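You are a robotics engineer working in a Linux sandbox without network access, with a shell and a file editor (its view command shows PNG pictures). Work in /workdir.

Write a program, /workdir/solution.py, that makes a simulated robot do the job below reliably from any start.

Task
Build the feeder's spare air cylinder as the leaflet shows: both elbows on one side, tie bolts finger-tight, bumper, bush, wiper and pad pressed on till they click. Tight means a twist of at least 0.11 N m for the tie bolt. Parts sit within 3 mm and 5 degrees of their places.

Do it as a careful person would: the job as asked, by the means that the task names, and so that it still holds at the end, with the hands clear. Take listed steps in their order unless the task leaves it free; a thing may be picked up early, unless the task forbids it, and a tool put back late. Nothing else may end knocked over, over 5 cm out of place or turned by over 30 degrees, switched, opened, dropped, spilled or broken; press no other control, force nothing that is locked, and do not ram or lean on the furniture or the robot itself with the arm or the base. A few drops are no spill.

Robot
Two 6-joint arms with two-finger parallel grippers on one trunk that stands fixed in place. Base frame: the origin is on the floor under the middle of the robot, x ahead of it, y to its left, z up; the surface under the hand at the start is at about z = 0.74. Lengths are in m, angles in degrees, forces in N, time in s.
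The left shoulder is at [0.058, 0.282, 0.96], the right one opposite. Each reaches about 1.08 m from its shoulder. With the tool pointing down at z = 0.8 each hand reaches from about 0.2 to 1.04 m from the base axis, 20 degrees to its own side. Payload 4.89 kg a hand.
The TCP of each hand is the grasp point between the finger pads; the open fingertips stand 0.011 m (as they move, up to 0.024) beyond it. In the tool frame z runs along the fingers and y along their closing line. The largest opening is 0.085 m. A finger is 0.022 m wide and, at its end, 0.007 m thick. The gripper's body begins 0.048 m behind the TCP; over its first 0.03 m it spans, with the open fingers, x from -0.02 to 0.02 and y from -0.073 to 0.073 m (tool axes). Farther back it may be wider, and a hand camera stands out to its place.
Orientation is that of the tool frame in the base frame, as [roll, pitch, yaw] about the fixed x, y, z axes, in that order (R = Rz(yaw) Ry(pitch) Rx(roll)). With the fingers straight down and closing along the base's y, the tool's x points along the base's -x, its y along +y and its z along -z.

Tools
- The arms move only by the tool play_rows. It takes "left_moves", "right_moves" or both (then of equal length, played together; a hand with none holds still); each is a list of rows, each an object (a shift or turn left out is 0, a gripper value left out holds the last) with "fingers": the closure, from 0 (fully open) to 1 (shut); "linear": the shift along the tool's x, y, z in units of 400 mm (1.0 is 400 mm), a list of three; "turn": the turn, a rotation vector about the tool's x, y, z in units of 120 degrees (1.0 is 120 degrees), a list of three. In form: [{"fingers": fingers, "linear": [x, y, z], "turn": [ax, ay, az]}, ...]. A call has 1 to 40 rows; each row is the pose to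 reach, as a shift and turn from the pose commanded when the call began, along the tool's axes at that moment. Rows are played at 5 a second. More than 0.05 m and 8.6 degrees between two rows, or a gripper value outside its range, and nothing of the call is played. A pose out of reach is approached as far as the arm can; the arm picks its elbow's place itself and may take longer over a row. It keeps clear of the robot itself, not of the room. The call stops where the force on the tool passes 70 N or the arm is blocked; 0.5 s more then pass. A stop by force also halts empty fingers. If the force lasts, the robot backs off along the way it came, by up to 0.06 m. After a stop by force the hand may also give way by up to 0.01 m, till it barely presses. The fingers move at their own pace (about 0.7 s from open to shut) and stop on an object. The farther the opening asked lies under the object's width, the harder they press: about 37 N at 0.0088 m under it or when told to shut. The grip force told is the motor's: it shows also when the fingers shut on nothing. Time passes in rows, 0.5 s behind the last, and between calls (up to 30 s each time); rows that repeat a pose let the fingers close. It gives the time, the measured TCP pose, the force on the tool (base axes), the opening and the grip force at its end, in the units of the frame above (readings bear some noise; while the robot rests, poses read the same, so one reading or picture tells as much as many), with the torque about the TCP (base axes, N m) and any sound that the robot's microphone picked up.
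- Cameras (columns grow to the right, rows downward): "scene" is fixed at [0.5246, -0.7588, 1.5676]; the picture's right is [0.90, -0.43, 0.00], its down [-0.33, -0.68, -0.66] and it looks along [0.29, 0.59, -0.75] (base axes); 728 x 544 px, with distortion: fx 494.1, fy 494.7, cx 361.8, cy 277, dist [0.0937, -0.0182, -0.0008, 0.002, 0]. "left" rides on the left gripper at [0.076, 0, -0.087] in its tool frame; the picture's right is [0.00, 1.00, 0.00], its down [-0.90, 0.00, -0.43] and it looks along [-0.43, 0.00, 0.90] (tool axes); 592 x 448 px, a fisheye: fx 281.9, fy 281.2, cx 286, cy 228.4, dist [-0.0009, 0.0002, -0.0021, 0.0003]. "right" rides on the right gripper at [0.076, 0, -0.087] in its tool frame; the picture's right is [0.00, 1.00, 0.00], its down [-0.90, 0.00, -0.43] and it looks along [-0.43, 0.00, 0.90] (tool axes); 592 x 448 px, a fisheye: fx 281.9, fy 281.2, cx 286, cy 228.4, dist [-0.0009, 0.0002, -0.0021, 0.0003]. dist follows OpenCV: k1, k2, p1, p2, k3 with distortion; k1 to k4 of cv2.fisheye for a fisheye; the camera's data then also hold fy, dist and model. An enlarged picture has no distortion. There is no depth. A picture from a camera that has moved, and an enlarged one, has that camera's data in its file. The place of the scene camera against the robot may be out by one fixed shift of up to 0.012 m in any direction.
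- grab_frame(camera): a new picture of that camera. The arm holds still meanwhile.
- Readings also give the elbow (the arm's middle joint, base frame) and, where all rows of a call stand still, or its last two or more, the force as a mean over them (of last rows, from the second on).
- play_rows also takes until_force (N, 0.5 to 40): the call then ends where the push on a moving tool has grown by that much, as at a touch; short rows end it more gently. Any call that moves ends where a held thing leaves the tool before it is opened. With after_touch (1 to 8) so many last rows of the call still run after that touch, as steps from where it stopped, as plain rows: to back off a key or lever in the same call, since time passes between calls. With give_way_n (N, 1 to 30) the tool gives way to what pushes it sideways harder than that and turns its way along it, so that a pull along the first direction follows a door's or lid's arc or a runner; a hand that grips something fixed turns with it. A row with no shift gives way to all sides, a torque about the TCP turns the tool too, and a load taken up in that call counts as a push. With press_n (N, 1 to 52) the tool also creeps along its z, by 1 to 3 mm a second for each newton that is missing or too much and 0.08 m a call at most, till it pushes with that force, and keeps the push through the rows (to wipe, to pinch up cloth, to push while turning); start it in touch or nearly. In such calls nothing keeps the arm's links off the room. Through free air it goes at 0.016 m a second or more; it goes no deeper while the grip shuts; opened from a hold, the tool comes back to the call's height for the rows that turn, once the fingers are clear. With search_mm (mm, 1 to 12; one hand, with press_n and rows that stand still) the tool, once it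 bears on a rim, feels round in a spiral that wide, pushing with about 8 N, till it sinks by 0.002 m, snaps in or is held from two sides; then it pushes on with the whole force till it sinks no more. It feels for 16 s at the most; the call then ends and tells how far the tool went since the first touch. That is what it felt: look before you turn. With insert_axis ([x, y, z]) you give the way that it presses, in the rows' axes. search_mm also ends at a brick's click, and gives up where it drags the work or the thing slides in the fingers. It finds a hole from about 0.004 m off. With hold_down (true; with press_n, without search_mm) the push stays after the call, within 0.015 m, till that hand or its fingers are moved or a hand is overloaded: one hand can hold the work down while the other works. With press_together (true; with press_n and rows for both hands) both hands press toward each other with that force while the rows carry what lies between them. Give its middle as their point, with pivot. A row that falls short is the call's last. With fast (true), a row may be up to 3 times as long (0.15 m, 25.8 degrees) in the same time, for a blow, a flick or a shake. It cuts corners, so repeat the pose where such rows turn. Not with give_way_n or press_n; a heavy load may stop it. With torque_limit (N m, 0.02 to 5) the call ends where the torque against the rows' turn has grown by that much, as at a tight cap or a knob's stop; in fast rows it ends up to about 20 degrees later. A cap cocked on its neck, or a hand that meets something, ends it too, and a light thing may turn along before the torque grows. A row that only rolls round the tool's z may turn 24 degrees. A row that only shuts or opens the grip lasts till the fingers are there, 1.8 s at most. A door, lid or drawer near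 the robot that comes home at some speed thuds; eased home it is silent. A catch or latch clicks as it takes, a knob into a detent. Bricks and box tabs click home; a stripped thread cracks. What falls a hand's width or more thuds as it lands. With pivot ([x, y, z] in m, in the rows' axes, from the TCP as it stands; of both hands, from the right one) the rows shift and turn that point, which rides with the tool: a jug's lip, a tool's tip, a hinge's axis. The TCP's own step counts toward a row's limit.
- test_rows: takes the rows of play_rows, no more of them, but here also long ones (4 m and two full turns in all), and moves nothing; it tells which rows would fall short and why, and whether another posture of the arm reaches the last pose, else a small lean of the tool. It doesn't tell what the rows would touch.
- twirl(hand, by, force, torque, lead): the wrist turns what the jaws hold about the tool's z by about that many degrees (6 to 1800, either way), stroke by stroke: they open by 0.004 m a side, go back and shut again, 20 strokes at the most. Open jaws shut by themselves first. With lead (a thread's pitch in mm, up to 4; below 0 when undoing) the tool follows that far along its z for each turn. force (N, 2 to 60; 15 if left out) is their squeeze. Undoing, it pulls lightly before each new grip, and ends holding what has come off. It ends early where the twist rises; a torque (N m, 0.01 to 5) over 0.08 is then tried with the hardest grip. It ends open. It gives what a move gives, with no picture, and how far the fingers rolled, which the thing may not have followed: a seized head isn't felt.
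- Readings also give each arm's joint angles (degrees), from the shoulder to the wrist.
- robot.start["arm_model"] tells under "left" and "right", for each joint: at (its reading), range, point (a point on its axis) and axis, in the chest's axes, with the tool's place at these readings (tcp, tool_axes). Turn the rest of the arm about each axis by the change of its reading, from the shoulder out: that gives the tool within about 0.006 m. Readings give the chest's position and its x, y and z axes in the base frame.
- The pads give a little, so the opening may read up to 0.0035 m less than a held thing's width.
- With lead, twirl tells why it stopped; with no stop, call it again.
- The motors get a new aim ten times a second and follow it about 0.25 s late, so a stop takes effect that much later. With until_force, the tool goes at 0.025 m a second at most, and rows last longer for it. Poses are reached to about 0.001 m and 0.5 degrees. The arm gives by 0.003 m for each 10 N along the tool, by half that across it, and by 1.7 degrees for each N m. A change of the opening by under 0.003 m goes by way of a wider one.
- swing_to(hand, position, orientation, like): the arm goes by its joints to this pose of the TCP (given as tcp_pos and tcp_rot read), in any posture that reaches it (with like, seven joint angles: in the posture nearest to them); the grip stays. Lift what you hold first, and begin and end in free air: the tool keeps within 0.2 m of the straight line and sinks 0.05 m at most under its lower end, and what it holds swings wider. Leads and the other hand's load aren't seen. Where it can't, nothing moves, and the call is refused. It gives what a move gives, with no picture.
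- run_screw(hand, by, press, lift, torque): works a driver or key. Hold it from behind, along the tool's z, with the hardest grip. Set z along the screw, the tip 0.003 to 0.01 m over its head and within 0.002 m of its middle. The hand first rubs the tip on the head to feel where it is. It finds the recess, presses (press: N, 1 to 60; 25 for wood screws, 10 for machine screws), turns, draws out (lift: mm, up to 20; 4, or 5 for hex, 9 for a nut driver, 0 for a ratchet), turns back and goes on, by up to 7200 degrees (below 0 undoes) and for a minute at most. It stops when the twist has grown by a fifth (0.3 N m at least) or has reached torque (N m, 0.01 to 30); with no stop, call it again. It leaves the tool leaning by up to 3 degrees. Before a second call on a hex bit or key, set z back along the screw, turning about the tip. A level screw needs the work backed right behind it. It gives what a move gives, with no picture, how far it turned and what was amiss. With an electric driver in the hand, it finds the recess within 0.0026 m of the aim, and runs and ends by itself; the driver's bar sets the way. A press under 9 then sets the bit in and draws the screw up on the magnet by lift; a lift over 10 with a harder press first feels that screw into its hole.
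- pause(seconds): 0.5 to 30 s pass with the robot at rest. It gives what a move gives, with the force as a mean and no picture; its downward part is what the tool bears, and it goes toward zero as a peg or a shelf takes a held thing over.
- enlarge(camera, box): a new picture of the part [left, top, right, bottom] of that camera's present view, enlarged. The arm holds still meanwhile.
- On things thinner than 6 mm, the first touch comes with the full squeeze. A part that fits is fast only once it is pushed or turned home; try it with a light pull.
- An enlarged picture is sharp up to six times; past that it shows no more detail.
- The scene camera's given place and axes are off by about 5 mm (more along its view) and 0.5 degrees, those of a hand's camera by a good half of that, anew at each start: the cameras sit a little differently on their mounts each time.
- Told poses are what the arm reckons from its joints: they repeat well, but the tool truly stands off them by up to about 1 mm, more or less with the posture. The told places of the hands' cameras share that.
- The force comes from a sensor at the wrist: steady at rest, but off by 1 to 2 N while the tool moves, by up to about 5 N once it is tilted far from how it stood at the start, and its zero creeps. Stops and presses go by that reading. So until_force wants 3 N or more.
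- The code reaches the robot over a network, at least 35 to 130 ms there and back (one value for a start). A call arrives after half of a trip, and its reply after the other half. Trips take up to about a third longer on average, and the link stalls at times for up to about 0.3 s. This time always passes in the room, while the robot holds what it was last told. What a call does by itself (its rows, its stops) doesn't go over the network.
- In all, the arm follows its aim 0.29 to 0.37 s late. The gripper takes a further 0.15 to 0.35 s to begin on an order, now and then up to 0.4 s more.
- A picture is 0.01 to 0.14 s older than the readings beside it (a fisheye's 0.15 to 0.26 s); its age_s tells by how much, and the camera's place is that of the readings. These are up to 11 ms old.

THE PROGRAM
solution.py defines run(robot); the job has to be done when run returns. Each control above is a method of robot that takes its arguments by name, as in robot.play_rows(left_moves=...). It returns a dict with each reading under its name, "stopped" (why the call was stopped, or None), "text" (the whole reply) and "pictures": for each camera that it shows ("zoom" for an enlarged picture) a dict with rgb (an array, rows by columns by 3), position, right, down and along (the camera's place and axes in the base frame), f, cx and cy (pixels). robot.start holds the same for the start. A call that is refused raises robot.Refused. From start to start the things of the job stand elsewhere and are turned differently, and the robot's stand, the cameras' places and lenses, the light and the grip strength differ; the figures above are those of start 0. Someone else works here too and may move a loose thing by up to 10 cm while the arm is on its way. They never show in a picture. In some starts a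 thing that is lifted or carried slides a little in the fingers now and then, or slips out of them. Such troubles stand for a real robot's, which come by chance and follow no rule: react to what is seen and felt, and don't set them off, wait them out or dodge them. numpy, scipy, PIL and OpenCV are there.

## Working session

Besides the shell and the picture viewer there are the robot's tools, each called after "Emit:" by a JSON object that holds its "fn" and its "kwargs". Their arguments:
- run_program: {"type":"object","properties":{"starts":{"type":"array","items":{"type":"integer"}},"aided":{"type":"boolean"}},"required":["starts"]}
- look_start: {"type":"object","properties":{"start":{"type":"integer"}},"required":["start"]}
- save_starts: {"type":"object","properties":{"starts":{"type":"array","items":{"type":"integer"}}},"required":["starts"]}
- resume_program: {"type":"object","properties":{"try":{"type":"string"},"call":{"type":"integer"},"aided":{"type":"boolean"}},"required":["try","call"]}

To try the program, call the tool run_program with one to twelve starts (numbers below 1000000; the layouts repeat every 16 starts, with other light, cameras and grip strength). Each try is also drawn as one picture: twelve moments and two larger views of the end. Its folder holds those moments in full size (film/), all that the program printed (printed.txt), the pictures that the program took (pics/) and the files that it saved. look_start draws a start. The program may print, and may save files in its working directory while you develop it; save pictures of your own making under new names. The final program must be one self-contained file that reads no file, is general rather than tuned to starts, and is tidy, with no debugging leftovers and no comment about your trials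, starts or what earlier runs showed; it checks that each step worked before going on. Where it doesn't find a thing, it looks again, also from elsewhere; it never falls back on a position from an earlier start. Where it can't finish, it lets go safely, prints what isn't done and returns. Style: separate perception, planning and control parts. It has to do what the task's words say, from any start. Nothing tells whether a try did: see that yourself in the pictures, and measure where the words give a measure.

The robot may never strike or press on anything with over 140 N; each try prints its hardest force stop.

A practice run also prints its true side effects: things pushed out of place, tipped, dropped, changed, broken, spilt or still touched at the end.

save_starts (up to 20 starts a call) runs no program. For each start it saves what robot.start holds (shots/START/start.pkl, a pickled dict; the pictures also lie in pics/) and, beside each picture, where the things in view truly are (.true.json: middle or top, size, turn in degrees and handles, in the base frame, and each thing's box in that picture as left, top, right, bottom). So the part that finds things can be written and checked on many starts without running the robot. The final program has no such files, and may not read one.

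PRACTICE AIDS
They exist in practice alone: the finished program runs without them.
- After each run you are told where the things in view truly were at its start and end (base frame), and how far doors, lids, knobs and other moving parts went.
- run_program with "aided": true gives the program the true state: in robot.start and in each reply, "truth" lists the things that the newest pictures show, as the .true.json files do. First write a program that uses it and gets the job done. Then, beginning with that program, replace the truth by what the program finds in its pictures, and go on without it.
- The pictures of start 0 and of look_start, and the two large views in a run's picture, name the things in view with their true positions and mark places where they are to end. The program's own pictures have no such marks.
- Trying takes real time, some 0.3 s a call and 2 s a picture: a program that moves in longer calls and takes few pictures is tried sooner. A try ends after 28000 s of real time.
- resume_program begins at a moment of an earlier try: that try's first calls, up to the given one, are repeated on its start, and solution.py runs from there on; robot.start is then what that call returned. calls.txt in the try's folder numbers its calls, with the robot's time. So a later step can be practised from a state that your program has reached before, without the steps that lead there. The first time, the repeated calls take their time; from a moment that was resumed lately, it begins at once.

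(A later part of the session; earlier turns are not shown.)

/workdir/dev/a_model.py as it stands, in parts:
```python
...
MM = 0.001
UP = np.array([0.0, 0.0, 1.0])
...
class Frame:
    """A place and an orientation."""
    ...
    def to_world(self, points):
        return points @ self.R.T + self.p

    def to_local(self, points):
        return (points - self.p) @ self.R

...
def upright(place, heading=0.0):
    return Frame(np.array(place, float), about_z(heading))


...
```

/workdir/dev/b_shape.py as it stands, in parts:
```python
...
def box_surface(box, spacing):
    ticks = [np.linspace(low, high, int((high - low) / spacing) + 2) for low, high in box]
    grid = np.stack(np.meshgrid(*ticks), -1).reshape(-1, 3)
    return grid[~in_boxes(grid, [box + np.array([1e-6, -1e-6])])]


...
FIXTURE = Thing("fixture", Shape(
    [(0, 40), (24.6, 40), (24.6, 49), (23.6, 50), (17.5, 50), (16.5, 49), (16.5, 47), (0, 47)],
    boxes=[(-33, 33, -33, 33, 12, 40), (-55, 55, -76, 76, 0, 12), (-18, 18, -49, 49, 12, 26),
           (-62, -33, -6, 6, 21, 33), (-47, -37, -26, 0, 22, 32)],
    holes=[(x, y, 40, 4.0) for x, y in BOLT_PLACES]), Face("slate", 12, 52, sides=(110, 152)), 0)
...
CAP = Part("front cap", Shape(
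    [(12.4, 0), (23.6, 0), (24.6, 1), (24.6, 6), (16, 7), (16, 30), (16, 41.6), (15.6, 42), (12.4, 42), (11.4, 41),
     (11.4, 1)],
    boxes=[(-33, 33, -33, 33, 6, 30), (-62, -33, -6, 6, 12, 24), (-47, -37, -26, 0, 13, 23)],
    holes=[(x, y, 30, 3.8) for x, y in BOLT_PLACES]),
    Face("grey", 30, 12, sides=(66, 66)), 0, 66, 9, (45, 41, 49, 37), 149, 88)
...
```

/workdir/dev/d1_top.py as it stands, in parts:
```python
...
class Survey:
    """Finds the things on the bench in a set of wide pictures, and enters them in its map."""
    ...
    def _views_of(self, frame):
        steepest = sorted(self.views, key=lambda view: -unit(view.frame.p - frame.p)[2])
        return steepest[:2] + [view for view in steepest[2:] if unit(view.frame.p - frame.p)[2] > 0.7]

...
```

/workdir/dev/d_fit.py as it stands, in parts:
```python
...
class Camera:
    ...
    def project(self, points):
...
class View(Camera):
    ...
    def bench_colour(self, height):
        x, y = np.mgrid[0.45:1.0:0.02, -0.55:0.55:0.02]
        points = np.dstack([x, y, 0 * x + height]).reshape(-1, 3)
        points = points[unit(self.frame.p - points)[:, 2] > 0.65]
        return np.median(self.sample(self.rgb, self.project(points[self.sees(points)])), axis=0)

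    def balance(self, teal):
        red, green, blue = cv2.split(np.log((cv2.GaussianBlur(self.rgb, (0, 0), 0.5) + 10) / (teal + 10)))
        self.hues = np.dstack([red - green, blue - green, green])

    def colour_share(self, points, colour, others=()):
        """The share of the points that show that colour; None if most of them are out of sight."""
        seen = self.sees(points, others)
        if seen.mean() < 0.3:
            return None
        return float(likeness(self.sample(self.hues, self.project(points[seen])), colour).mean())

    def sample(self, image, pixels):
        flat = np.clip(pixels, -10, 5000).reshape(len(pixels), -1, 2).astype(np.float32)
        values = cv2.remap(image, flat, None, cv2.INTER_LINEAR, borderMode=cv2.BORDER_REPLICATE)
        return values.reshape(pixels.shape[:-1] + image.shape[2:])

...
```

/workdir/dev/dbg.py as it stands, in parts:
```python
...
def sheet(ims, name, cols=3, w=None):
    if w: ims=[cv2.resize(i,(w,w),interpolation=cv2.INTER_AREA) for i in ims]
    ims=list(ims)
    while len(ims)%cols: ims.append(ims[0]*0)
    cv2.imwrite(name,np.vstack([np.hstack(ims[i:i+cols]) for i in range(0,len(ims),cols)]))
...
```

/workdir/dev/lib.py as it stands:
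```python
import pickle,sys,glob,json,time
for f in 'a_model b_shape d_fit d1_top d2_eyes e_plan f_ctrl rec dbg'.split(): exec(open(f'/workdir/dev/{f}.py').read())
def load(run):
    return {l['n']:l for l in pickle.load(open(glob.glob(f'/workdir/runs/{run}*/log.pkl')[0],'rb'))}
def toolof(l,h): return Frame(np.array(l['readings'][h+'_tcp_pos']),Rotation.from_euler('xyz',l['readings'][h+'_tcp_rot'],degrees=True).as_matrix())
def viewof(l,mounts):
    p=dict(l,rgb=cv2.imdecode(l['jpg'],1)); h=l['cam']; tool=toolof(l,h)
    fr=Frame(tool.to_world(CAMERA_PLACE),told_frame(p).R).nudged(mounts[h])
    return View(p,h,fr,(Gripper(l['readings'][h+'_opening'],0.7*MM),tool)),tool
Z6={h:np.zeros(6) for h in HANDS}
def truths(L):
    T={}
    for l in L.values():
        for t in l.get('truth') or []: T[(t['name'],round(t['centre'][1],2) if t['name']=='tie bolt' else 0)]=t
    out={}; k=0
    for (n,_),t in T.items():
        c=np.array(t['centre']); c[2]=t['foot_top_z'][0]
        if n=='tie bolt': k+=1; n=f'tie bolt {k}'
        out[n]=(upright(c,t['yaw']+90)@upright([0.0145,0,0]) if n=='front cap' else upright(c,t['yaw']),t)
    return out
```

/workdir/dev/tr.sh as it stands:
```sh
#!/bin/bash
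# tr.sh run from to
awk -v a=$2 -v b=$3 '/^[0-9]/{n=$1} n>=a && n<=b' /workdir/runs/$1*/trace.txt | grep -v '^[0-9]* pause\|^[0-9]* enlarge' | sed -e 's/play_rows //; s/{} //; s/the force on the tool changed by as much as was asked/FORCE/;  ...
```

View /workdir/start0/pics/000_scene.png

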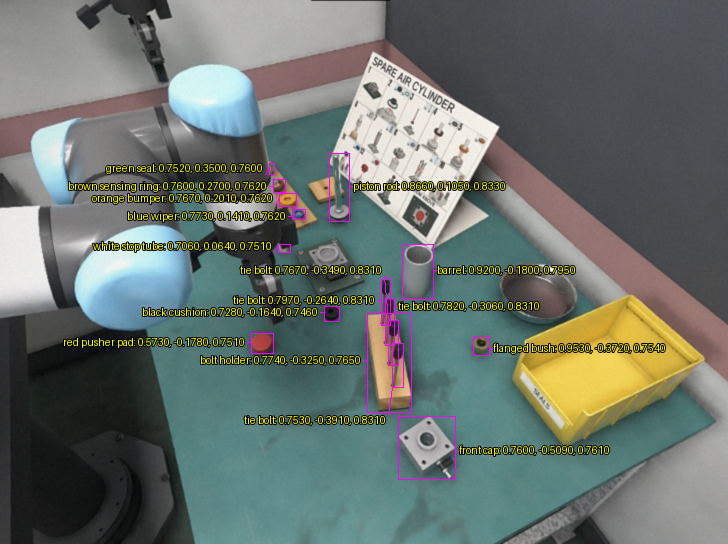

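```bash
cd /workdir && for f in m1 m2 m3; do echo "--- $f"; cat dev/$f.py; done; ls runs; python3 - <<'E'
import pickle
s=pickle.load(open('shots/0/start.pkl','rb'))
print({k:(v if k not in('pictures','text') else '...') for k,v in s.items()})
print({k:v for k,v in s['pictures']['left'].items() if k!='rgb'})
E
```

```text
--- m1
def main(job, dump):
    for part in LEAFLET_ORDER[len(job.bench.fitted):8]:
        dump(); job.put(part)
    dump()
    job.robot.grab_frame(camera='scene')
--- m2
def main(job, dump):
    b = job.bench; note = job.robot.note; eyes = job.eyes
    for part in (BUSH, WIPER, PAD):
        dump()
        arm, take, fit = job.take(part)
        seat = b.seat(part)
        seat = Frame(seat.p, about_z(tool_angles(fit.tool.R)[0] - tool_angles(arm.hold.R.T)[0]))
        arm.travel(seat.shifted((part.mouths[0] + 12) * MM * UP) @ arm.hold.inverse())
        v = eyes.close_up(arm, part.shape, arm.held, 0.008)
        g, ft = eyes.measure([v], part.shape, arm.held, (2, 2, 2, 3, 3, 1), 0.003, b.bodies())
        note(' in hand, free', rel(g, arm.held), round(ft.support, 2), ft.points, arm.opening, job.truth(part.name))
        if ft.support > 0.85: arm.hold = arm.tool.inverse() @ g
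        arm.glide(seat.shifted((part.mouths[0] + 4) * MM * UP) @ arm.hold.inverse())
        hit = arm.feel(seat.shifted(-4 * MM * UP) @ arm.hold.inverse(), 0.003, 4)
        note(' down', hit, rel(arm.held, seat), arm.force, arm.clicks)
        for n in (4, 7, 10, 14, 20, 30):
            if arm.clicks: break
            arm.press(n)
            note(' pressed', n, rel(arm.held, seat), arm.force, arm.clicks)
        arm.part = None
        arm.set_opening(part.width * MM + 0.008)
        arm.rise((part.mouths[0] + 10) * MM)
        b.places[part] = b.seat(part); b.fitted.append(part)
        v = eyes.close_up(arm, part.shape, seat, 0.012)
        g, ft = eyes.measure([v], part.shape, b.seat(part), (.3, .3, 3, .01, .01, 1), 0.005, b.bodies(part))
        note(' placed', rel(g, b.seat(part)), round(ft.support, 2), ft.points, job.truth(part.name), arm.clicks); arm.clicks = 0
    dump()
--- m3
def run(robot):
    robot = Rec(robot); bench = Bench(0.74); planner = Planner(robot.start, bench); rd = dict(robot.start)
    arms = {h: Arm(robot, h, rd, planner) for h in HANDS}
    for h in HANDS: arms[h].glide(planner.rest(h), 0.04)
    for h, spots in (('left', [(0.58, 0.3, 0), (0.88, 0.3, 5), (0.88, 0.0, 5)]), ('right', [(0.58, -0.36, 0), (0.88, -0.36, 5), (0.58, -0.02, 0)])):
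        arm = arms[h]
        for x, y, t in spots:
            arm.glide(planner.arms[h].within_reach(Frame(np.array([x, y, 1.09]), tool_turn(0, t))), 0.04); arm.wait(); robot.grab_frame(camera=h)
        arm.glide(planner.rest(h), 0.04)
    robot.save()
002_start0
003_start0
004_start0
005_start11
006_start11
007_start11
008_start11
009_start11
010_start11
011_start11
011_start27
011_start43
011_start59
012_start0
012_start11
013_start0
013_start11
014_start0
014_start11
015_start0
015_start11
015_start27
016_start11
017_start11
018_start11
019_start0
019_start11
020_start0
020_start11
021_start11
022_start11
023_start11
024_start11
025_start11
027_start16
027_start17
027_start18
027_start19
027_start20
027_start21
027_start22
027_start23
027_start24
027_start25
027_start26
027_start30
{'stopped': None, 'text': '...', 't': 0.0, 'left_tcp_pos': [0.5729, 0.2787, 1.1057], 'left_tcp_rot': [180.0, 0.0, 180.0], 'left_force': [0.0, 0.0, 0.0], 'left_torque': [0.0, 0.0, 0.0], 'left_opening': 0.0852, 'left_finger_force': 0.1, 'left_joint angles': [0.8, 3.3, 0.0, 92.1, 95.4, 90.0, 0.7], 'left_elbow': [0.0841, 0.413, 1.3841], 'right_tcp_pos': [0.5825, -0.3125, 1.0547], 'right_tcp_rot': [180.0, 0.0, 179.9], 'right_force': [0.0, 0.0, 0.0], 'right_torque': [0.0, 0.0, 0.0], 'right_opening': 0.0852, 'right_finger_force': 0.1, 'right_joint angles': [-2.9, 4.6, 0.0, 98.2, 102.8, 90.0, -2.8], 'right_elbow': [0.095, -0.4152, 1.3841], 'chest position': [0.0, -0.0001, 0.96], 'chest axes': [[1.0, -0.0002, 0.0], [0.0002, 1.0, 0.0], [0.0, 0.0, 1.0]], 'pictures': '...', 'arm_model': {'left': {'at': [0.76, 3.26, 0.0, 92.1, 95.41, 89.97, 0.75], 'range': [[-170.0, 170.0], [-95.0, 112.0], [0.0, 0.0], [2.0, 164.0], [-66.0, 273.0], [-170.0, 170.0], [-175.0, 175.0]], 'point': [[0.06, 0.42, 0.0], [0.0582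, 0.282, 0.0], [0.0582, 0.282, 0.0], [0.0841, 0.4127, 0.4243], [0.4743, 0.4075, 0.3877], [0.4727, 0.2805, 0.3877], [0.5727, 0.2792, 0.2877]], 'axis': [[0.0, 0.0, -1.0], [0.0132, 0.9999, 0.0], [0.0, 0.0, 0.0], [0.0132, 0.9999, 0.0], [-0.0132, -0.9999, 0.0], [0.9999, -0.0132, 0.0007], [-0.0007, 0.0006, 1.0]], 'slides': [False, False, False, False, False, False, False], 'tcp': [0.5728, 0.2791, 0.1457], 'tool_axes': [[-1.0, 0.0002, -0.0007], [0.0002, 1.0, -0.0006], [0.0007, -0.0006, -1.0]]}, 'right': {'at': [-2.91, 4.63, 0.0, 98.16, 102.78, 90.03, -2.84], 'range': [[-170.0, 170.0], [-95.0, 112.0], [0.0, 0.0], [2.0, 164.0], [-66.0, 273.0], [-170.0, 170.0], [-175.0, 175.0]], 'point': [[0.06, -0.42, 0.0], [0.067, -0.2822, 0.0], [0.067, -0.2822, 0.0], [0.0946, -0.4148, 0.4236], [0.4764, -0.4342, 0.3368], [0.4829, -0.3073, 0.3368], [0.5827, -0.3125, 0.2368]], 'axis': [[0.0, 0.0, 1.0], [0.0508, 0.9987, 0.0], [0.0, 0.0, 0.0], [0.0508, 0.9987, 0.0], [-0.0508, -0.9987, 0.0], [-0.9987, 0.0508, 0.0003], [-0.0004, -0.0004, -1.0]], 'slides': [False, False, False, False, False, False, False], 'tcp': [0.5826, -0.3125, 0.0947], 'tool_axes': [[-1.0, 0.0012, 0.0004], [0.0012, 1.0, -0.0004], [-0.0004, -0.0004, -1.0]]}}}
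{'position': array([0.4964, 0.2795, 1.1923]), 'right': array([-3.e-04,  1.e+00, -1.e-03]), 'down': array([9.029e-01, 7.000e-04, 4.299e-01]), 'along': array([ 4.299e-01, -7.000e-04, -9.029e-01]), 'f': 281.9, 'cx': 286.0, 'cy': 228.4, 'fy': 281.2, 'dist': array([-0.0009,  0.0002, -0.0021,  0.0003]), 'model': 'fisheye', 'age_s': 0.229}
```

```bash
cd /workdir && ls runs/02[0-5]_start11 | head -80; dev/tr.sh 023 0 9999 230 | head -50
```

```text
runs/020_start11:
calls.txt
film
film.png
log.pkl
pics
printed.txt
solution.py
trace.txt

runs/021_start11:
calls.txt
film
film.png
log.pkl
pics
printed.txt
solution.py
state107.pkl
state130.pkl
state150.pkl
state171.pkl
state192.pkl
state29.pkl
state52.pkl
state70.pkl
state87.pkl
trace.txt

runs/022_start11:
calls.txt
film
film.png
log.pkl
pics
printed.txt
solution.py
state193.pkl
state216.pkl
state239.pkl
state262.pkl
state295.pkl
trace.txt

runs/023_start11:
calls.txt
film
film.png
log.pkl
pics
printed.txt
solution.py
trace.txt

runs/024_start11:
calls.txt
film
film.png
log.pkl
pics
printed.txt
solution.py
state277.pkl
state535.pkl
trace.txt

runs/025_start11:
calls.txt
film
film.png
log.pkl
pics
printed.txt
solution.py
state278.pkl
state295.pkl
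state317.pkl
state335.pkl
trace.txt
## PLAN tie bolt 3 right [-15.  -0.   0.] [-44.91  -0.     0.  ] 0.01 1.21 0.3
241 r n=1 t=401.0 [0.6484, -0.0632, 1.0065] [-179.8, 0.8, 135.1] F[-0.4, -0.2, -0.4] T[0.02, -0.05, -0.01] o=0.0288 g=0.0 
242 r n=7 t=403.2 [0.7618, -0.2675, 0.9594] [179.6, -0.3, 164.9] F[-0.4, 0.2, -0.1] T[-0.04, -0.04, 0.01] o=0.0288 g=0.0 
##  seen d=[ 4.46 -1.97  0.  ] r=[-0.43 -0.71 -0.03] 0.67 191 [('tie bolt', [0.649, -0.016, 0.864], [0.779, 0.949], 0), ('tie bolt', [0.649, -0.064, 0.864], [0.779, 0.949], 0), ('tie bolt', [0.762, -0.267, 0.831], [0.746, 0.916], 
245 r n=1 t=405.4 [0.7648, -0.2673, 0.9595] [-179.7, 0.7, 164.9] F[-0.1, 0.3, -0.2] T[-0.04, -0.02, 0.01] o=0.0288 g=0.1 
246 {'uf': 4.5} r n=8 t=407.8 [0.7652, -0.2674, 0.9225] [-179.7, 0.7, 164.9] F[-0.2, 0.1, 0.2] T[-0.01, -0.02, 0.0] o=0.0288 g=0.0 
247 r n=1 t=409.1 [0.7652, -0.2674, 0.9224] [-179.7, 0.7, 164.9] F[-0.1, -0.1, -0.4] T[0.04, -0.01, 0.0] o=0.0148 g=29.7 
##  gripped 0.0148 [-0.1 -0.1 -0.4] True
248 r n=8 t=411.5 [0.7641, -0.267, 0.9924] [-179.7, 0.7, 164.9] F[-0.2, -0.1, -0.8] T[-0.01, -0.02, 0.0] o=0.0148 g=29.2 
249 r n=16 t=415.5 [0.6004, -0.0176, 1.1254] [179.8, -0.3, 135.4] F[-0.5, 0.3, -0.2] T[-0.05, -0.05, 0.01] o=0.0148 g=29.7 
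##  in hand, free d=[-1.86  0.26  1.37] r=[ 0.08  0.64 -0.  ] 0.83 339 0.0148
##  cap d=[0.51 0.34 0.  ] r=[0.   0.   0.15] 0.92 169
254 r n=2 t=419.3 [0.6009, -0.017, 1.0973] [-180.0, 0.6, 135.4] F[-0.2, 0.4, -0.2] T[-0.05, -0.02, 0.02] o=0.0148 g=30.0 
255 {'uf': 4} r n=5 t=420.6 [0.6018, -0.0175, 1.0952] [-180.0, 0.6, 135.4] F[-0.3, 0.5, 0.4] T[-0.09, -0.08, 0.01] o=0.0148 g=29.8 stopped in row 4: FORCE
##  peck 0 True d=[  0.66  -0.54 144.95] r=[-0.04 -0.05  0.31] [-0.3  0.5  0.4]
256 r n=1 t=421.5 [0.6031, -0.0171, 1.0968] [180.0, 0.6, 134.9] F[-0.5, 0.2, -0.5] T[-0.05, -0.07, 0.0] o=0.0148 g=29.6 
257 {'uf': 4} r n=5 t=423.0 [0.6031, -0.0169, 1.0953] [179.9, 0.6, 134.9] F[0.4, -0.6, 1.2] T[0.07, 0.07, 0.0] o=0.0148 g=29.7 stopped in row 5: FORCE
##  peck 1 True d=[  1.57   0.93 145.05] r=[ 0.06 -0.08 -0.19] [ 0.4 -0.6  1.2]
258 r n=1 t=424.0 [0.6027, -0.0157, 1.0969] [180.0, 0.6, 134.9] F[-0.1, 0.1, -0.6] T[0.0, -0.01, -0.02] o=0.0148 g=30.1 
259 {'uf': 4} r n=5 t=425.4 [0.6025, -0.0157, 1.0952] [179.9, 0.6, 134.9] F[-0.6, 0.0, 0.6] T[-0.01, -0.1, -0.01] o=0.0148 g=29.7 stopped in row 4: FORCE
##  peck 2 True d=[  0.45   1.67 144.95] r=[ 0.06 -0.08 -0.19] [-0.6  0.   0.6]
260 r n=1 t=426.4 [0.6011, -0.0161, 1.0971] [180.0, 0.6, 134.9] F[-0.2, 0.3, -0.6] T[-0.03, -0.04, 0.0] o=0.0148 g=30.3 
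261 {'uf': 4} r n=5 t=427.7 [0.6012, -0.016, 1.0952] [179.9, 0.6, 134.9] F[-0.1, 0.0, 0.9] T[-0.03, -0.03, 0.02] o=0.0148 g=29.5 stopped in row 4: FORCE
##  peck 3 True d=[ -0.52   0.77 144.95] r=[ 0.06 -0.08 -0.19] [-0.1  0.   0.9]
262 r n=1 t=428.7 [0.6008, -0.0171, 1.0972] [179.9, 0.6, 135.4] F[-0.2, 0.0, -0.9] T[0.0, -0.03, 0.0] o=0.0148 g=29.9 
263 {'uf': 4} r n=5 t=430.0 [0.6011, -0.0168, 1.0953] [179.9, 0.6, 135.4] F[-0.4, -0.1, 0.6] T[-0.01, -0.09, 0.01] o=0.0148 g=29.6 stopped in row 4: FORCE
##  peck 4 True d=[ -0.22   0.02 145.05] r=[ 0.06 -0.08  0.31] [-0.4 -0.1  0.6]
264 r n=1 t=430.9 [0.6016, -0.0174, 1.097] [180.0, 0.6, 135.4] F[-0.5, 0.3, -0.5] T[-0.04, -0.06, 0.0] o=0.0148 g=29.2 
265 {'uf': 4} r n=5 t=432.2 [0.6019, -0.0173, 1.0952] [179.9, 0.6, 135.4] F[-0.1, 0.0, 0.8] T[-0.01, -0.02, 0.0] o=0.0148 g=29.7 stopped in row 3: FORCE
##  peck 5 True d=[  0.73  -0.02 144.95] r=[ 0.06 -0.08  0.31] [-0.1  0.   0.8]
266 r n=1 t=433.2 [0.6023, -0.0176, 1.0972] [-179.9, 0.3, 135.1] F[-0.1, -0.1, -0.5] T[0.0, -0.02, 0.0] o=0.0148 g=30.0 
267 {'uf': 4} r n=5 t=434.4 [0.6027, -0.018, 1.0952] [180.0, 0.3, 135.1] F[-0.2, -0.6, 0.5] T[0.07, 0.0, 0.01] o=0.0148 g=29.4 stopped in row 4: FORCE
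##  peck 6 True d=[  0.81  -0.28 144.95] r=[0.04 0.24 0.01] [-0.2 -0.6  0.5]
```

```bash
cd /workdir && cat dev/lay.py; python3 dev/lay.py 2>/dev/null | head -40
```

```text
import json,glob,pickle,numpy as np,cv2
from PIL import Image
ims=[]
for s in range(16):
    th={}
    for c in ('scene','left','right'):
        for t in json.load(open(f'shots/{s}/pics/000_{c}.true.json'))['things']:
            th[(t['name'],tuple(t['centre']))]=t
    st=pickle.load(open(f'shots/{s}/start.pkl','rb'))
    print(s, st['left_tcp_pos'], st['right_tcp_pos'], st['chest position'], st['pictures']['scene']['position'], st['pictures']['scene']['rgb'].shape,st['pictures']['left']['rgb'].shape,st['pictures']['left']['f'])
    print('   ', '; '.join(f"{k[0].split()[-1]} {k[1][0]:.2f},{k[1][1]:.2f},{t['foot_top_z'][0]:.3f}" + (f" y{t['yaw']:.0f}" if k[0] in('front cap','bolt holder') else '') for k,t in sorted(th.items()) if k[0]!='tie bolt'))
    ims.append(st['pictures']['scene']['rgb'])
for k in range(4):
    a=[cv2.resize(i,(728,544)) for i in ims[4*k:4*k+4]]
    Image.fromarray(np.vstack([np.hstack(a[:2]),np.hstack(a[2:])])).save(f'pics/lay{k}.png')
0 [0.5729, 0.2787, 1.1057] [0.5825, -0.3125, 1.0547] [0.0, -0.0001, 0.96] [ 0.5246 -0.7588  1.5676] (544, 728, 3) (448, 592, 3) 281.9
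    barrel 0.92,-0.18,0.740; cushion 0.73,-0.16,0.740; wiper 0.77,0.14,0.758; holder 0.77,-0.33,0.740 y-109; ring 0.76,0.27,0.758; bush 0.95,-0.37,0.740; cap 0.76,-0.51,0.740 y7; seal 0.75,0.35,0.758; bumper 0.77,0.20,0.758; rod 0.87,0.10,0.740; pad 0.57,-0.18,0.740; tube 0.71,0.06,0.740
1 [0.5958, 0.4079, 1.0652] [0.535, -0.1676, 1.0381] [0.0, 0.0, 0.9599] [ 0.4877 -0.2548  1.8448] (544, 728, 3) (448, 592, 3) 281.9
    barrel 0.69,-0.22,0.740; cushion 0.89,0.49,0.740; wiper 0.73,0.25,0.758; ring 0.71,0.38,0.758; bush 0.75,-0.41,0.740; cap 0.59,-0.19,0.740 y56; seal 0.69,0.46,0.758; bumper 0.72,0.31,0.758; board 0.71,0.36,0.740; rod 0.65,0.15,0.740; pad 0.96,-0.29,0.740; tube 0.96,0.12,0.740
2 [0.5045, 0.3744, 1.0678] [0.5536, -0.0866, 1.0743] [-0.0, -0.0, 0.9601] [0.3461 0.1111 1.7346] (544, 728, 3) (448, 592, 3) 281.9
    barrel 0.84,0.09,0.740; cushion 0.86,0.21,0.740; wiper 0.67,0.19,0.758; ring 0.67,0.32,0.758; bush 0.66,-0.32,0.740; cap 0.58,-0.13,0.740 y-80; seal 0.67,0.40,0.758; bumper 0.67,0.25,0.758; board 0.67,0.30,0.740; rod 0.76,0.20,0.740; pad 0.53,-0.01,0.740; tube 0.58,0.25,0.740
3 [0.6163, 0.366, 1.1329] [0.6598, -0.2487, 1.0822] [0.0001, -0.0002, 0.96] [ 0.2944 -0.0038  1.7497] (544, 728, 3) (448, 592, 3) 281.9
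    barrel 0.59,-0.00,0.740; cushion 0.72,0.08,0.740; wiper 0.71,0.14,0.758; holder 0.88,-0.23,0.740 y-75; ring 0.72,0.27,0.758; bush 0.62,-0.12,0.740; cap 0.58,-0.22,0.740 y145; seal 0.72,0.35,0.758; bumper 0.72,0.20,0.758; rod 0.87,-0.03,0.740; pad 0.64,-0.41,0.740; tube 0.92,0.08,0.740
4 [0.569, 0.1794, 1.1026] [0.5854, -0.2202, 1.0945] [-0.0, 0.0, 0.9601] [ 0.4574 -0.8418  1.4442] (544, 728, 3) (448, 592, 3) 281.9
    barrel 0.87,0.08,0.740; cushion 0.77,-0.15,0.740; wiper 0.70,0.12,0.758; ring 0.72,0.25,0.758; bush 0.74,-0.22,0.740; cap 0.78,-0.53,0.740 y-105; seal 0.74,0.33,0.758; bumper 0.71,0.18,0.758; board 0.72,0.23,0.740; rod 0.98,0.27,0.740; pad 0.77,-0.29,0.740; tube 0.83,0.38,0.740
5 [0.6271, 0.5094, 1.0275] [0.5564, -0.0725, 1.1126] [-0.0002, -0.0001, 0.9599] [ 0.2856 -0.6524  1.4204] (544, 728, 3) (448, 592, 3) 281.9
    barrel 0.54,-0.02,0.740; cushion 0.84,-0.04,0.740; wiper 0.65,0.21,0.758; ring 0.64,0.34,0.758; bush 0.73,-0.27,0.740; cap 0.43,-0.14,0.740 y-50; seal 0.63,0.41,0.758; bumper 0.64,0.27,0.758; board 0.64,0.32,0.740; rod 0.49,0.09,0.740; pad 0.87,-0.19,0.740; tube 0.75,0.40,0.740
6 [0.6458, 0.276, 1.0882] [0.6392, -0.3229, 1.062] [0.0001, 0.0, 0.9601] [ 0.2958 -0.2233  1.8328] (544, 728, 3) (448, 592, 3) 281.9
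    barrel 0.79,0.09,0.740; cushion 0.76,-0.04,0.740; wiper 0.48,0.02,0.758; ring 0.53,0.14,0.758; bush 0.67,-0.48,0.740; cap 0.59,-0.22,0.740 y-117; seal 0.56,0.21,0.758; bumper 0.50,0.08,0.758; rod 0.89,0.29,0.740; stand 0.78,0.21,0.740; pad 0.63,-0.39,0.740; tube 0.80,0.39,0.740
7 [0.5352, 0.1668, 1.1072] [0.5245, -0.1977, 1.0458] [-0.0001, 0.0001, 0.9601] [ 0.535  -0.774   1.4544] (544, 728, 3) (448, 592, 3) 281.9
    barrel 0.86,-0.45,0.740; cushion 0.71,-0.13,0.740; wiper 0.71,0.07,0.758; ring 0.72,0.20,0.758; bush 1.00,-0.20,0.740; cap 0.81,-0.33,0.740 y-103; seal 0.72,0.28,0.758; bumper 0.71,0.13,0.758; board 0.72,0.17,0.740; rod 1.00,-0.08,0.740; pad 0.75,-0.23,0.740; tube 0.95,0.09,0.740
8 [0.6325, 0.2856, 1.0669] [0.6709, -0.2544, 1.0328] [-0.0, 0.0, 0.9601] [0.349  0.0085 1.8399] (544, 728, 3) (448, 592, 3) 281.9
    barrel 0.73,-0.41,0.740; cushion 0.78,-0.08,0.740; wiper 0.57,0.20,0.758; holder 0.83,-0.23,0.740 y-84; ring 0.62,0.31,0.758; bush 0.63,-0.18,0.740; cap 0.45,-0.34,0.740 y155; seal 0.66,0.38,0.758; bumper 0.59,0.25,0.758; rod 0.79,0.10,0.740; pad 0.45,-0.12,0.740; tube 0.86,0.06,0.740
9 [0.6821, 0.3572, 1.0493] [0.3951, -0.5965, 1.0916] [-0.0001, 0.0001, 0.96] [ 0.3424 -0.6547  1.7276] (544, 728, 3) (448, 592, 3) 281.9
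    barrel 0.81,-0.13,0.740; cushion 0.68,0.30,0.740; wiper 0.77,0.13,0.758; ring 0.77,0.26,0.758; bush 0.98,-0.30,0.740; cap 0.56,-0.24,0.740 y-25; seal 0.78,0.34,0.758; bumper 0.77,0.19,0.758; board 0.77,0.24,0.740; rod 0.87,0.15,0.740; pad 0.93,-0.05,0.740; tube 0.86,0.39,0.740
10 [0.516, 0.2188, 1.1184] [0.5878, -0.2096, 1.1107] [-0.0001, 0.0001, 0.9601] [ 0.3496 -0.7303  1.4712] (544, 728, 3) (448, 592, 3) 281.9
    barrel 0.75,-0.27,0.740; cushion 0.62,-0.12,0.740; wiper 0.61,0.06,0.758; ring 0.60,0.19,0.758; bush 0.99,-0.21,0.740; cap 0.52,-0.37,0.740 y-12; seal 0.59,0.27,0.758; bumper 0.61,0.12,0.758; board 0.60,0.17,0.740; rod 0.67,0.43,0.740; pad 0.88,-0.30,0.740; tube 0.85,0.02,0.740
11 [0.5194, 0.2102, 1.1129] [0.5192, -0.2102, 1.1109] [0.0001, -0.0, 0.9599] [ 0.1792 -0.9622  1.6671] (544, 728, 3) (448, 592, 3) 281.9
    barrel 0.51,-0.12,0.740; cushion 0.49,-0.03,0.740; wiper 0.62,0.16,0.758; ring 0.63,0.29,0.758; bush 0.60,-0.23,0.740; cap 0.69,-0.41,0.740 y16; seal 0.64,0.37,0.758; bumper 0.62,0.22,0.758; board 0.63,0.27,0.740; rod 0.75,-0.04,0.740; pad 0.45,-0.28,0.740; tube 0.51,0.29,0.740
12 [0.5255, 0.1948, 1.0583] [0.6645, -0.2717, 1.0599] [-0.0001, -0.0, 0.96] [ 0.5227 -0.8496  1.3637] (544, 728, 3) (448, 592, 3) 281.9
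    barrel 0.72,-0.17,0.740; cushion 0.89,-0.07,0.740; wiper 0.62,0.14,0.758; ring 0.67,0.26,0.758; bush 0.68,-0.44,0.740; cap 0.75,-0.30,0.740 y5; seal 0.70,0.34,0.758; bumper 0.65,0.20,0.758; board 0.67,0.24,0.740; rod 0.94,0.06,0.740; pad 0.82,-0.46,0.740; tube 0.81,0.31,0.740
13 [0.5314, 0.4151, 1.119] [0.5536, -0.0864, 1.0923] [0.0001, 0.0001, 0.96] [ 0.4996 -0.6596  1.4799] (544, 728, 3) (448, 592, 3) 281.9
    barrel 0.56,-0.08,0.740; cushion 0.82,-0.16,0.740; wiper 0.62,0.26,0.758; holder 0.73,-0.14,0.740 y-85; ring 0.62,0.39,0.758; bush 0.59,-0.19,0.740; cap 0.60,-0.30,0.740 y-53; seal 0.62,0.47,0.758; bumper 0.62,0.32,0.758; rod 0.79,0.45,0.740; pad 0.80,-0.31,0.740; tube 0.48,0.35,0.740
14 [0.6369, 0.3469, 1.0466] [0.5445, -0.1295, 1.1242] [-0.0001, 0.0, 0.96] [ 0.4018 -0.0652  1.8773] (544, 728, 3) (448, 592, 3) 281.9
    barrel 0.89,0.01,0.740; cushion 0.76,0.52,0.740; wiper 0.62,0.12,0.758; ring 0.66,0.25,0.758; bush 0.72,-0.11,0.740; cap 0.55,0.00,0.740 y-150; seal 0.67,0.33,0.758; bumper 0.64,0.18,0.758; board 0.65,0.23,0.740; rod 0.89,0.18,0.740; pad 0.97,-0.25,0.740; tube 0.90,0.40,0.740
15 [0.5654, 0.3721, 1.1009] [0.402, -0.5837, 1.0393] [-0.0001, -0.0, 0.9602] [ 0.5375 -0.8693  1.5925] (544, 728, 3) (448, 592, 3) 281.9
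    barrel 0.94,-0.06,0.740; cushion 0.85,0.11,0.740; wiper 0.68,0.12,0.758; ring 0.67,0.26,0.758; bush 0.98,-0.24,0.740; cap 0.72,-0.02,0.740 y-160; seal 0.67,0.34,0.758; bumper 0.68,0.18,0.758; board 0.67,0.23,0.740; rod 1.05,0.28,0.740; pad 0.99,-0.36,0.740; tube 0.88,0.28,0.740
```

```bash
cd /workdir && grep -n "^def main" -A75 runs/024_start11/solution.py | cut -c1-260 | grep -v STATE=; dev/tr.sh 024 240 290 230 | head -50
```

```text
1049:def main(job, dump):
1050-    b = job.bench; note = job.robot.note; eyes = job.eyes
1051-    def bolts():
1052-        job.robot.grab_frame(camera='right'); return [(t['centre'], t['yaw']) for t in job.robot.last['truth'] if t['name'] == 'tie bolt']
1053-    for part in BOLTS[2:]:
1054-        arm, take, fit = job.take(part)
1055-        seat = b.seat(part)
1056-        seat = Frame(seat.p, about_z(tool_angles(fit.tool.R)[0] - tool_angles(arm.hold.R.T)[0]))
1057-        arm.travel(seat.shifted((part.mouths[0] + 30) * MM * UP) @ arm.hold.inverse())
1058-        v = eyes.close_up(arm, part.shape, arm.held, 0.006)
1059-        v2 = eyes.close_up(arm, part.shape, arm.held, 0.01, (0, 0.02))
1060-        g, ft = max((eyes.measure([v, v2], part.shape, arm.held.nudged(np.r_[arm.hold.R[0] * dx * MM, -arm.hold.R[1] * -dx / 160]), (3, 3, 1, 3, 3, 1), 0.003, b.bodies()) for dx in (-4, 0, 4)), key=lambda o: o[1].support)
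1061-        note(' in hand, free', rel(g, arm.held), round(ft.support, 2), ft.points, arm.opening)
1062-        arm.hold = arm.tool.inverse() @ g
1063-        c, ft = eyes.measure([v2], CAP.shape, b.seat(CAP), (2, 2, 0.01, .01, .01, 2), 0.003, b.bodies(CAP) + [(part.shape, g)])
1064-        note(' cap', rel(c, b.seat(CAP)), round(ft.support, 2), ft.points)
1065-        off = c.to_world(b.seat(CAP).to_local(seat.p)) - seat.p
1066-        for k, d in enumerate([(0, 0)] + [(1.2 * np.cos(a), 1.2 * np.sin(a)) for a in np.arange(6) * np.pi / 3]):
1067-            o = off + np.r_[d, 0] * MM
1068-            arm.glide(seat.shifted(o + (part.mouths[0] + 3) * MM * UP) @ arm.hold.inverse())
1069-            hit = arm.feel(seat.shifted(o + 138 * MM * UP) @ arm.hold.inverse(), 0.002, 4)
1070-            note(' peck', k, hit, rel(arm.held, seat), arm.force)
1071-            if not hit: break
1072-        else: return
1073-        hit = arm.feel(seat.shifted(-4 * MM * UP) @ arm.hold.inverse(), 0.005, 5)
1074-        note(' down', hit, rel(arm.held, seat), arm.force, arm.clicks)
1075-        b.places[part] = b.seat(part); b.fitted.append(part); arm.part = None
1076-        arm.set_opening(part.width * MM + 0.008)
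1077-        arm.rise(0.05)
1078-    note(bolts())
1079-    dump()
1080-    for part, yaw in zip(BOLTS[:2], (45, -45)):
1081-        P = replace(part, grip=157)
1082-        seat = b.seat(part).shifted(4 * MM * UP)
1083-        arm.travel(tool_for(P, seat, yaw + 32, 0).shifted(0.02 * UP))
1084-        arm.feel(tool_for(P, seat, yaw + 32, 0))
1085-        extra = 0
1086-        for k in range(40):
1087-            z = max(0, 4 - k * 64 / 360); seat = b.seat(part).shifted((2 + z / 2) * MM * UP)
1088-            if part is BOLTS[0]:
1089-                arm.set_opening(0)
1090-                st = arm.play([tool_for(P, seat, yaw + a, 0) for a in (24, 16, 8, 0, -8, -16, -24, -32)], torque_limit=0.14 + 0.1 * extra)
1091-                note(k, st, arm.readings['right_torque'], arm.force, tool_angles(arm.tool.R))
1092-                arm.set_opening(0.021)
1093-            else:
1094-                r = arm.call('twirl', hand='right', by=64, lead=1.0, torque=0.14 + 0.1 * extra); arm.aim = arm.tool
1095-                st = r['stopped']
1096-            arm.glide(tool_for(P, seat, yaw + 32, 0))
1097-            if k % 8 == 2 or st: note(bolts())
1098-            extra += bool(st)
1099-            if extra > 3: break
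1100-        arm.rise(0.05)
1101-    dump()
241 r n=1 t=400.9 [0.6482, -0.0634, 1.0064] [-179.8, 0.8, 135.1] F[-0.6, -0.1, -0.3] T[0.02, -0.08, -0.01] o=0.0288 g=0.0 
242 r n=7 t=403.1 [0.7626, -0.2673, 0.959] [179.6, -0.3, 164.9] F[-0.4, 0.0, -0.1] T[0.0, -0.05, 0.0] o=0.0288 g=0.0 
##  seen d=[-0.39 -0.36  0.  ] r=[ 0.08  1.14 -0.  ] 0.92 156
245 r n=1 t=405.3 [0.7651, -0.2671, 0.9592] [180.0, -0.8, 164.8] F[0.0, 0.2, -0.1] T[-0.03, 0.0, 0.0] o=0.0288 g=0.1 
246 {'uf': 4.5} r n=8 t=407.7 [0.7652, -0.2671, 0.923] [-180.0, -1.2, 165.2] F[-0.3, 0.3, 0.2] T[-0.05, -0.04, 0.0] o=0.0288 g=0.1 
247 r n=1 t=409.0 [0.7652, -0.2671, 0.9232] [-180.0, -1.2, 165.2] F[0.1, -0.2, 0.1] T[0.04, 0.01, 0.01] o=0.0148 g=29.9 
##  gripped 0.0148 [ 0.1 -0.2  0.1] True
248 r n=7 t=411.2 [0.7667, -0.2673, 0.9927] [-180.0, -1.2, 165.2] F[-0.4, 0.2, -0.7] T[-0.04, -0.05, -0.02] o=0.0148 g=29.8 
249 r n=16 t=415.2 [0.6016, -0.016, 1.1263] [179.6, -0.3, 135.2] F[0.1, 0.1, -0.3] T[-0.02, 0.01, 0.02] o=0.0148 g=29.8 
##  in hand, free d=[-2.06  0.45  0.07] r=[0.15 0.7  0.  ] 0.94 386 0.0148
##  cap d=[0.77 0.37 0.  ] r=[0.  0.  0.1] 0.94 174
254 r n=2 t=419.2 [0.6015, -0.0158, 1.0991] [179.9, 0.7, 135.2] F[-0.3, 0.1, 0.0] T[-0.02, -0.04, 0.0] o=0.0148 g=30.0 
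255 {'uf': 4} r n=5 t=420.9 [0.6017, -0.0157, 1.0901] [179.9, 0.7, 135.2] F[-0.5, 0.2, -0.5] T[0.0, -0.08, 0.0] o=0.0148 g=29.8 
##  peck 0 False d=[  0.5    0.43 137.74] r=[-0.17 -0.02  0.11] [-0.5  0.2 -0.5]
256 {'uf': 5} r n=29 t=427.5 [0.6012, -0.0165, 0.9564] [179.9, 0.7, 135.2] F[0.0, 0.0, 1.5] T[0.0, -0.06, 0.01] o=0.0148 g=30.0 stopped in row 29: FORCE
##  down True d=[ 0.47 -0.51  4.04] r=[-0.17 -0.02  0.11] [0.  0.  1.5] 0
257 r n=1 t=428.8 [0.6012, -0.0165, 0.9563] [179.8, 0.7, 135.2] F[-0.3, -0.2, 0.2] T[0.03, -0.05, 0.01] o=0.0228 g=0.0 
258 r n=3 t=430.2 [0.6012, -0.0165, 1.0062] [179.8, 0.7, 135.2] F[-0.2, -0.5, -0.4] T[0.07, -0.02, 0.0] o=0.0228 g=0.0 
## PLAN tie bolt 4 right [ 0. -0.  0.] [45.09 -0.    0.  ] 0.0 1.11 0.2
259 r n=1 t=431.5 [0.6012, -0.0164, 1.0064] [179.8, 0.7, 135.2] F[0.0, -0.2, -0.3] T[0.03, 0.0, -0.01] o=0.0288 g=0.0 
260 r n=13 t=434.9 [0.7866, -0.3045, 0.9603] [-179.8, 0.1, 179.9] F[-0.2, 0.3, 0.4] T[-0.05, -0.04, 0.0] o=0.0288 g=0.3 
##  seen d=[-0.94 -0.17  0.  ] r=[ 0.19  1.41 -0.01] 0.92 157
263 r n=1 t=437.1 [0.7899, -0.3046, 0.9601] [179.5, -1.3, 179.9] F[-0.5, 0.2, -0.1] T[-0.04, -0.06, -0.01] o=0.0288 g=0.0 
264 {'uf': 4.5} r n=8 t=439.5 [0.7901, -0.3046, 0.9232] [180.0, -1.5, 179.9] F[-0.2, -0.1, 0.3] T[0.01, -0.04, 0.01] o=0.0288 g=0.2 
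265 r n=1 t=441.0 [0.7901, -0.3046, 0.9232] [-180.0, -1.6, 179.9] F[-0.2, -0.4, 0.4] T[0.01, -0.02, 0.0] o=0.0148 g=30.5 
##  gripped 0.0148 [-0.2 -0.4  0.4] True
266 r n=8 t=443.4 [0.7919, -0.3056, 0.992] [-180.0, -1.5, 179.9] F[0.2, 0.0, -1.0] T[0.01, 0.02, 0.0] o=0.0148 g=30.1 
267 r n=10 t=446.1 [0.6011, -0.0652, 1.1263] [-179.9, 0.1, -134.9] F[0.2, -0.2, -0.6] T[0.03, 0.03, -0.01] o=0.0148 g=29.7 
##  in hand, free d=[-0.92 -0.37  0.08] r=[-0.02  0.4   0.  ] 0.95 388 0.0148
##  cap d=[0.98 0.04 0.  ] r=[-0.   -0.    0.14] 0.92 147
272 r n=2 t=450.2 [0.6014, -0.0647, 1.1] [-179.9, 0.1, -134.9] F[-0.3, 0.2, 0.0] T[-0.02, -0.02, 0.01] o=0.0148 g=29.1 
273 {'uf': 4} r n=5 t=451.9 [0.6013, -0.0648, 1.09] [-179.9, 0.1, -134.9] F[0.0, -0.1, -0.3] T[0.01, 0.0, 0.01] o=0.0148 g=30.2 
##  peck 0 False d=[  0.09  -0.63 137.64] r=[0.07 0.1  0.01] [ 0.  -0.1 -0.3]
274 {'uf': 5} r n=29 t=458.5 [0.6009, -0.064, 0.9563] [-179.8, 0.1, -134.9] F[-0.3, -0.4, 1.4] T[0.06, -0.05, 0.01] o=0.0148 g=29.6 stopped in row 29: FORCE
##  down True d=[ 0.38 -0.09  3.94] r=[-0.03  0.1   0.01] [-0.3 -0.4  1.4] 0
275 r n=1 t=460.0 [0.6007, -0.0648, 0.956] [-179.8, 0.1, -134.9] F[0.0, 0.0, 0.2] T[0.0, -0.01, 0.01] o=0.0228 g=0.2 
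276 r n=3 t=461.4 [0.6003, -0.0649, 1.0061] [-179.8, 0.1, -134.9] F[-0.5, 0.4, -0.3] T[-0.05, -0.05, -0.01] o=0.0228 g=0.0 
277 grab_frame {'camera': 'right'} taken
## [([0.649, -0.016, 0.864], 5.0), ([0.649, -0.064, 0.864], -85.0), ([0.601, -0.016, 0.864], -86.0), ([0.601, -0.064, 0.864], -11.0)]
278 r n=9 t=464.1 [0.649, -0.0165, 0.9801] [-179.8, 0.0, -102.9] F[0.0, 0.2, 0.4] T[-0.02, 0.0, 0.01] o=0.0228 g=0.2 
279 {'uf': 4.5} r n=7 t=466.2 [0.6491, -0.0163, 0.9606] [-179.9, 0.0, -102.9] F[-0.2, -0.3, 0.4] T[0.03, -0.03, 0.02] o=0.0228 g=0.0 
280 r n=1 t=467.6 [0.6488, -0.0162, 0.9607] [-179.9, 0.0, -102.9] F[-1.9, 0.4, 0.5] T[0.01, -0.01, 0.02] o=0.0148 g=29.7 
281 {'torque_limit': 0.14} r n=8 t=469.9 [0.6488, -0.0161, 0.9605] [-179.9, 0.0, -167.1] F[-1.2, 0.3, 0.5] T[-0.01, -0.11, 0.03] o=0.0148 g=29.7 
## 0 None [-0.01, -0.11, 0.03] [-1.2  0.3  0.5] [12.9 -0.  -0.1]
282 r n=1 t=471.3 [0.6495, -0.0164, 0.9606] [-179.9, 0.0, -167.1] F[-0.3, 0.4, 0.1] T[-0.06, -0.03, 0.01] o=0.0208 g=0.0 
283 r n=10 t=474.0 [0.6494, -0.0164, 0.9606] [-180.0, 0.0, -102.9] F[-0.3, 0.6, 0.1] T[-0.09, -0.03, 0.01] o=0.0208 g=0.0 
284 r n=1 t=475.6 [0.6489, -0.0162, 0.9606] [179.9, 0.0, -102.9] F[-2.6, 1.1, -0.1] T[-0.06, 0.04, 0.01] o=0.0148 g=29.9 
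285 {'torque_limit': 0.14} r n=8 t=477.9 [0.6488, -0.0162, 0.9604] [179.9, 0.0, -166.9] F[-0.6, 0.3, 0.1] T[-0.03, -0.03, 0.02] o=0.0148 g=29.4 
## 1 None [-0.03, -0.03, 0.02] [-0.6  0.3  0.1] [13.1 -0.   0.1]
286 r n=1 t=479.3 [0.6494, -0.0164, 0.9606] [179.9, 0.0, -166.9] F[0.0, 0.0, -0.1] T[-0.01, 0.0, 0.0] o=0.0208 g=0.1 
```

View /workdir/runs/025_start11/film.png

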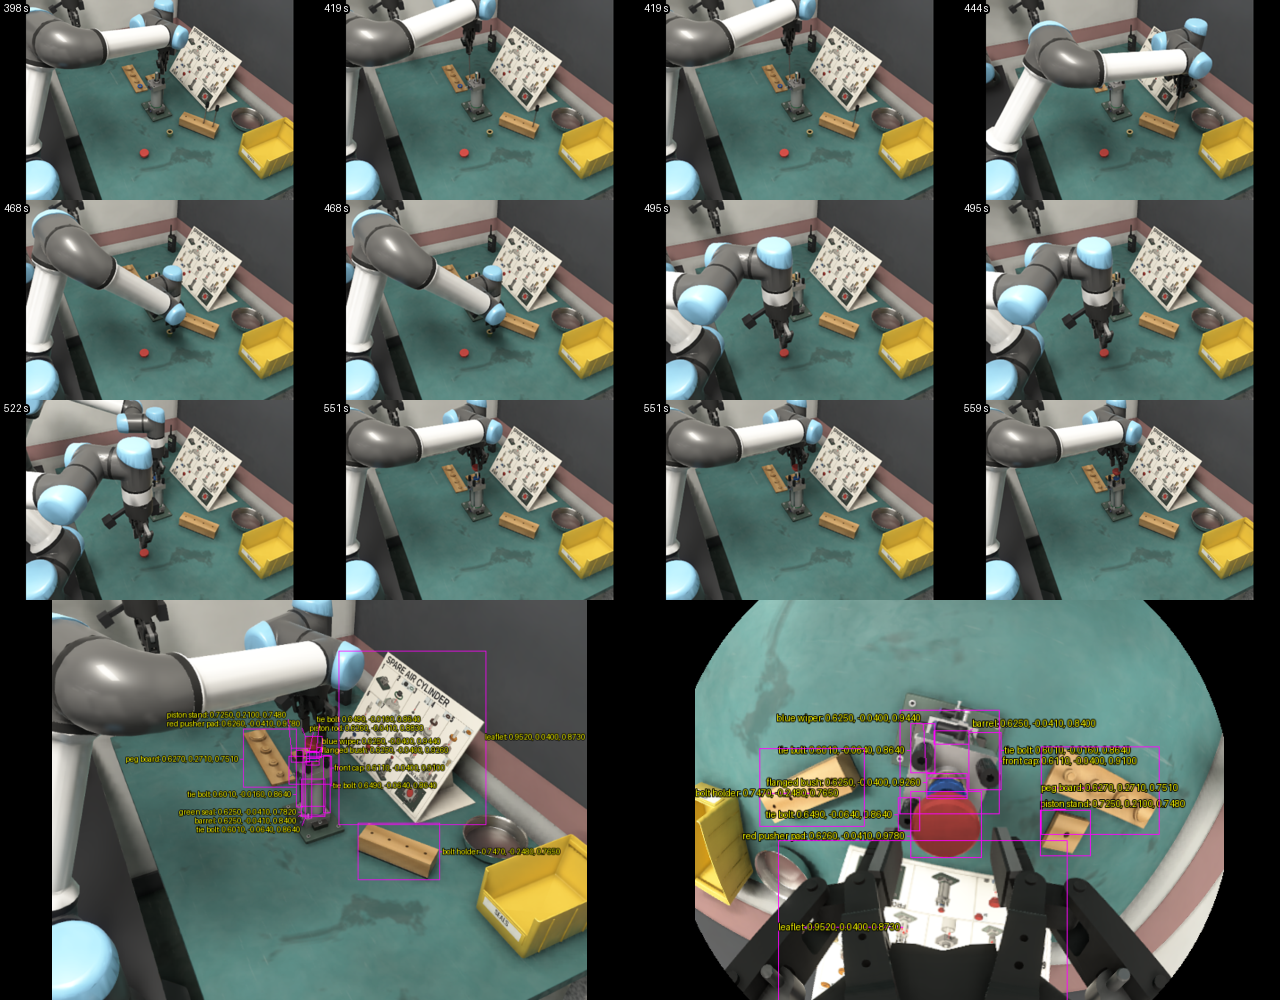

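```bash
cd /workdir/dev && cat > t5.py <<'E'
exec(open('/workdir/dev/lib.py').read())
ims=[]
for r in sorted(glob.glob('/workdir/runs/027_*')):
    L=load(r.split('/')[-1]); V=[viewof(l,Z6)[0] for l in L.values()]
    for v in V: v.balance(v.bench_colour(.74))
    M=pickle.load(open(r+'/map.pkl','rb')); out=[]
    for th in (FIXTURE,CAP):
        f=Frame(*M['places'][th.name]); 
        if th is FIXTURE: f=upright(f.p)
        vs=Survey._views_of(type('S',(),dict(views=V)),f); v=vs[0]
        c=v.project(f.p+0.02*UP).astype(int); im=cv2.getRectSubPix(v.rgb,(100,100),(float(c[0]),float(c[1])))
        ims.append(cv2.resize((255*(im[...,::-1]/255)**.7).astype(np.uint8),(260,260),interpolation=cv2.INTER_CUBIC))
        for t in ((0,180) if th is FIXTURE else (0,90,180,270)):
            g=f@upright([0,0,0],t)
            P=g.to_world(np.vstack([box_surface(b,2*MM) for b in th.shape.boxes[-2:]])); P=P[g.to_local(P)[:,0]<-0.037]
            P=P[g.to_local(P)[:,0]>-0.05]
            sd=np.mean([v.sample(v.hues,v.project(P))[:,2].std() for v in vs])
            bl=sum(v.colour_share(g.to_world(box_surface(th.shape.boxes[-1],3*MM)),'black') or 0 for v in vs)/len(vs)
            out.append(f'{sd:.2f}/{bl:.2f}')
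        out.append('|')
    print(r[-2:],*out)
sheet(ims,'/workdir/pics/m.png',6)
E
rm -f ../pics/m.png; python3 t5.py
```

```text
16 0.28/0.56 0.17/0.29 | 0.27/0.24 0.21/0.19 0.18/0.14 0.04/0.00 |
17 0.28/0.39 0.21/0.39 | 0.20/0.38 0.18/0.00 0.14/0.00 0.13/0.02 |
18 0.44/0.39 0.28/0.36 | 0.26/0.28 0.13/0.04 0.17/0.11 0.16/0.04 |
19 0.27/0.54 0.16/0.25 | 0.24/0.40 0.13/0.00 0.10/0.00 0.06/0.00 |
20 0.27/0.67 0.20/0.33 | 0.26/0.39 0.09/0.01 0.20/0.01 0.17/0.10 |
21 0.28/0.38 0.25/0.37 | 0.15/0.18 0.06/0.01 0.13/0.07 0.06/0.00 |
22 0.26/0.40 0.28/0.43 | 0.24/0.29 0.10/0.02 0.08/0.01 0.17/0.13 |
23 0.27/0.66 0.14/0.31 | 0.27/0.69 0.10/0.03 0.15/0.08 0.15/0.03 |
24 0.27/0.42 0.25/0.23 | 0.21/0.40 0.05/0.00 0.04/0.00 0.05/0.00 |
25 0.25/0.63 0.17/0.40 | 0.19/0.21 0.08/0.01 0.18/0.01 0.10/0.00 |
26 0.24/0.44 0.21/0.33 | 0.14/0.18 0.05/0.02 0.10/0.09 0.03/0.00 |
30 0.27/0.47 0.25/0.38 | 0.20/0.23 0.05/0.00 0.06/0.01 0.15/0.02 |
```

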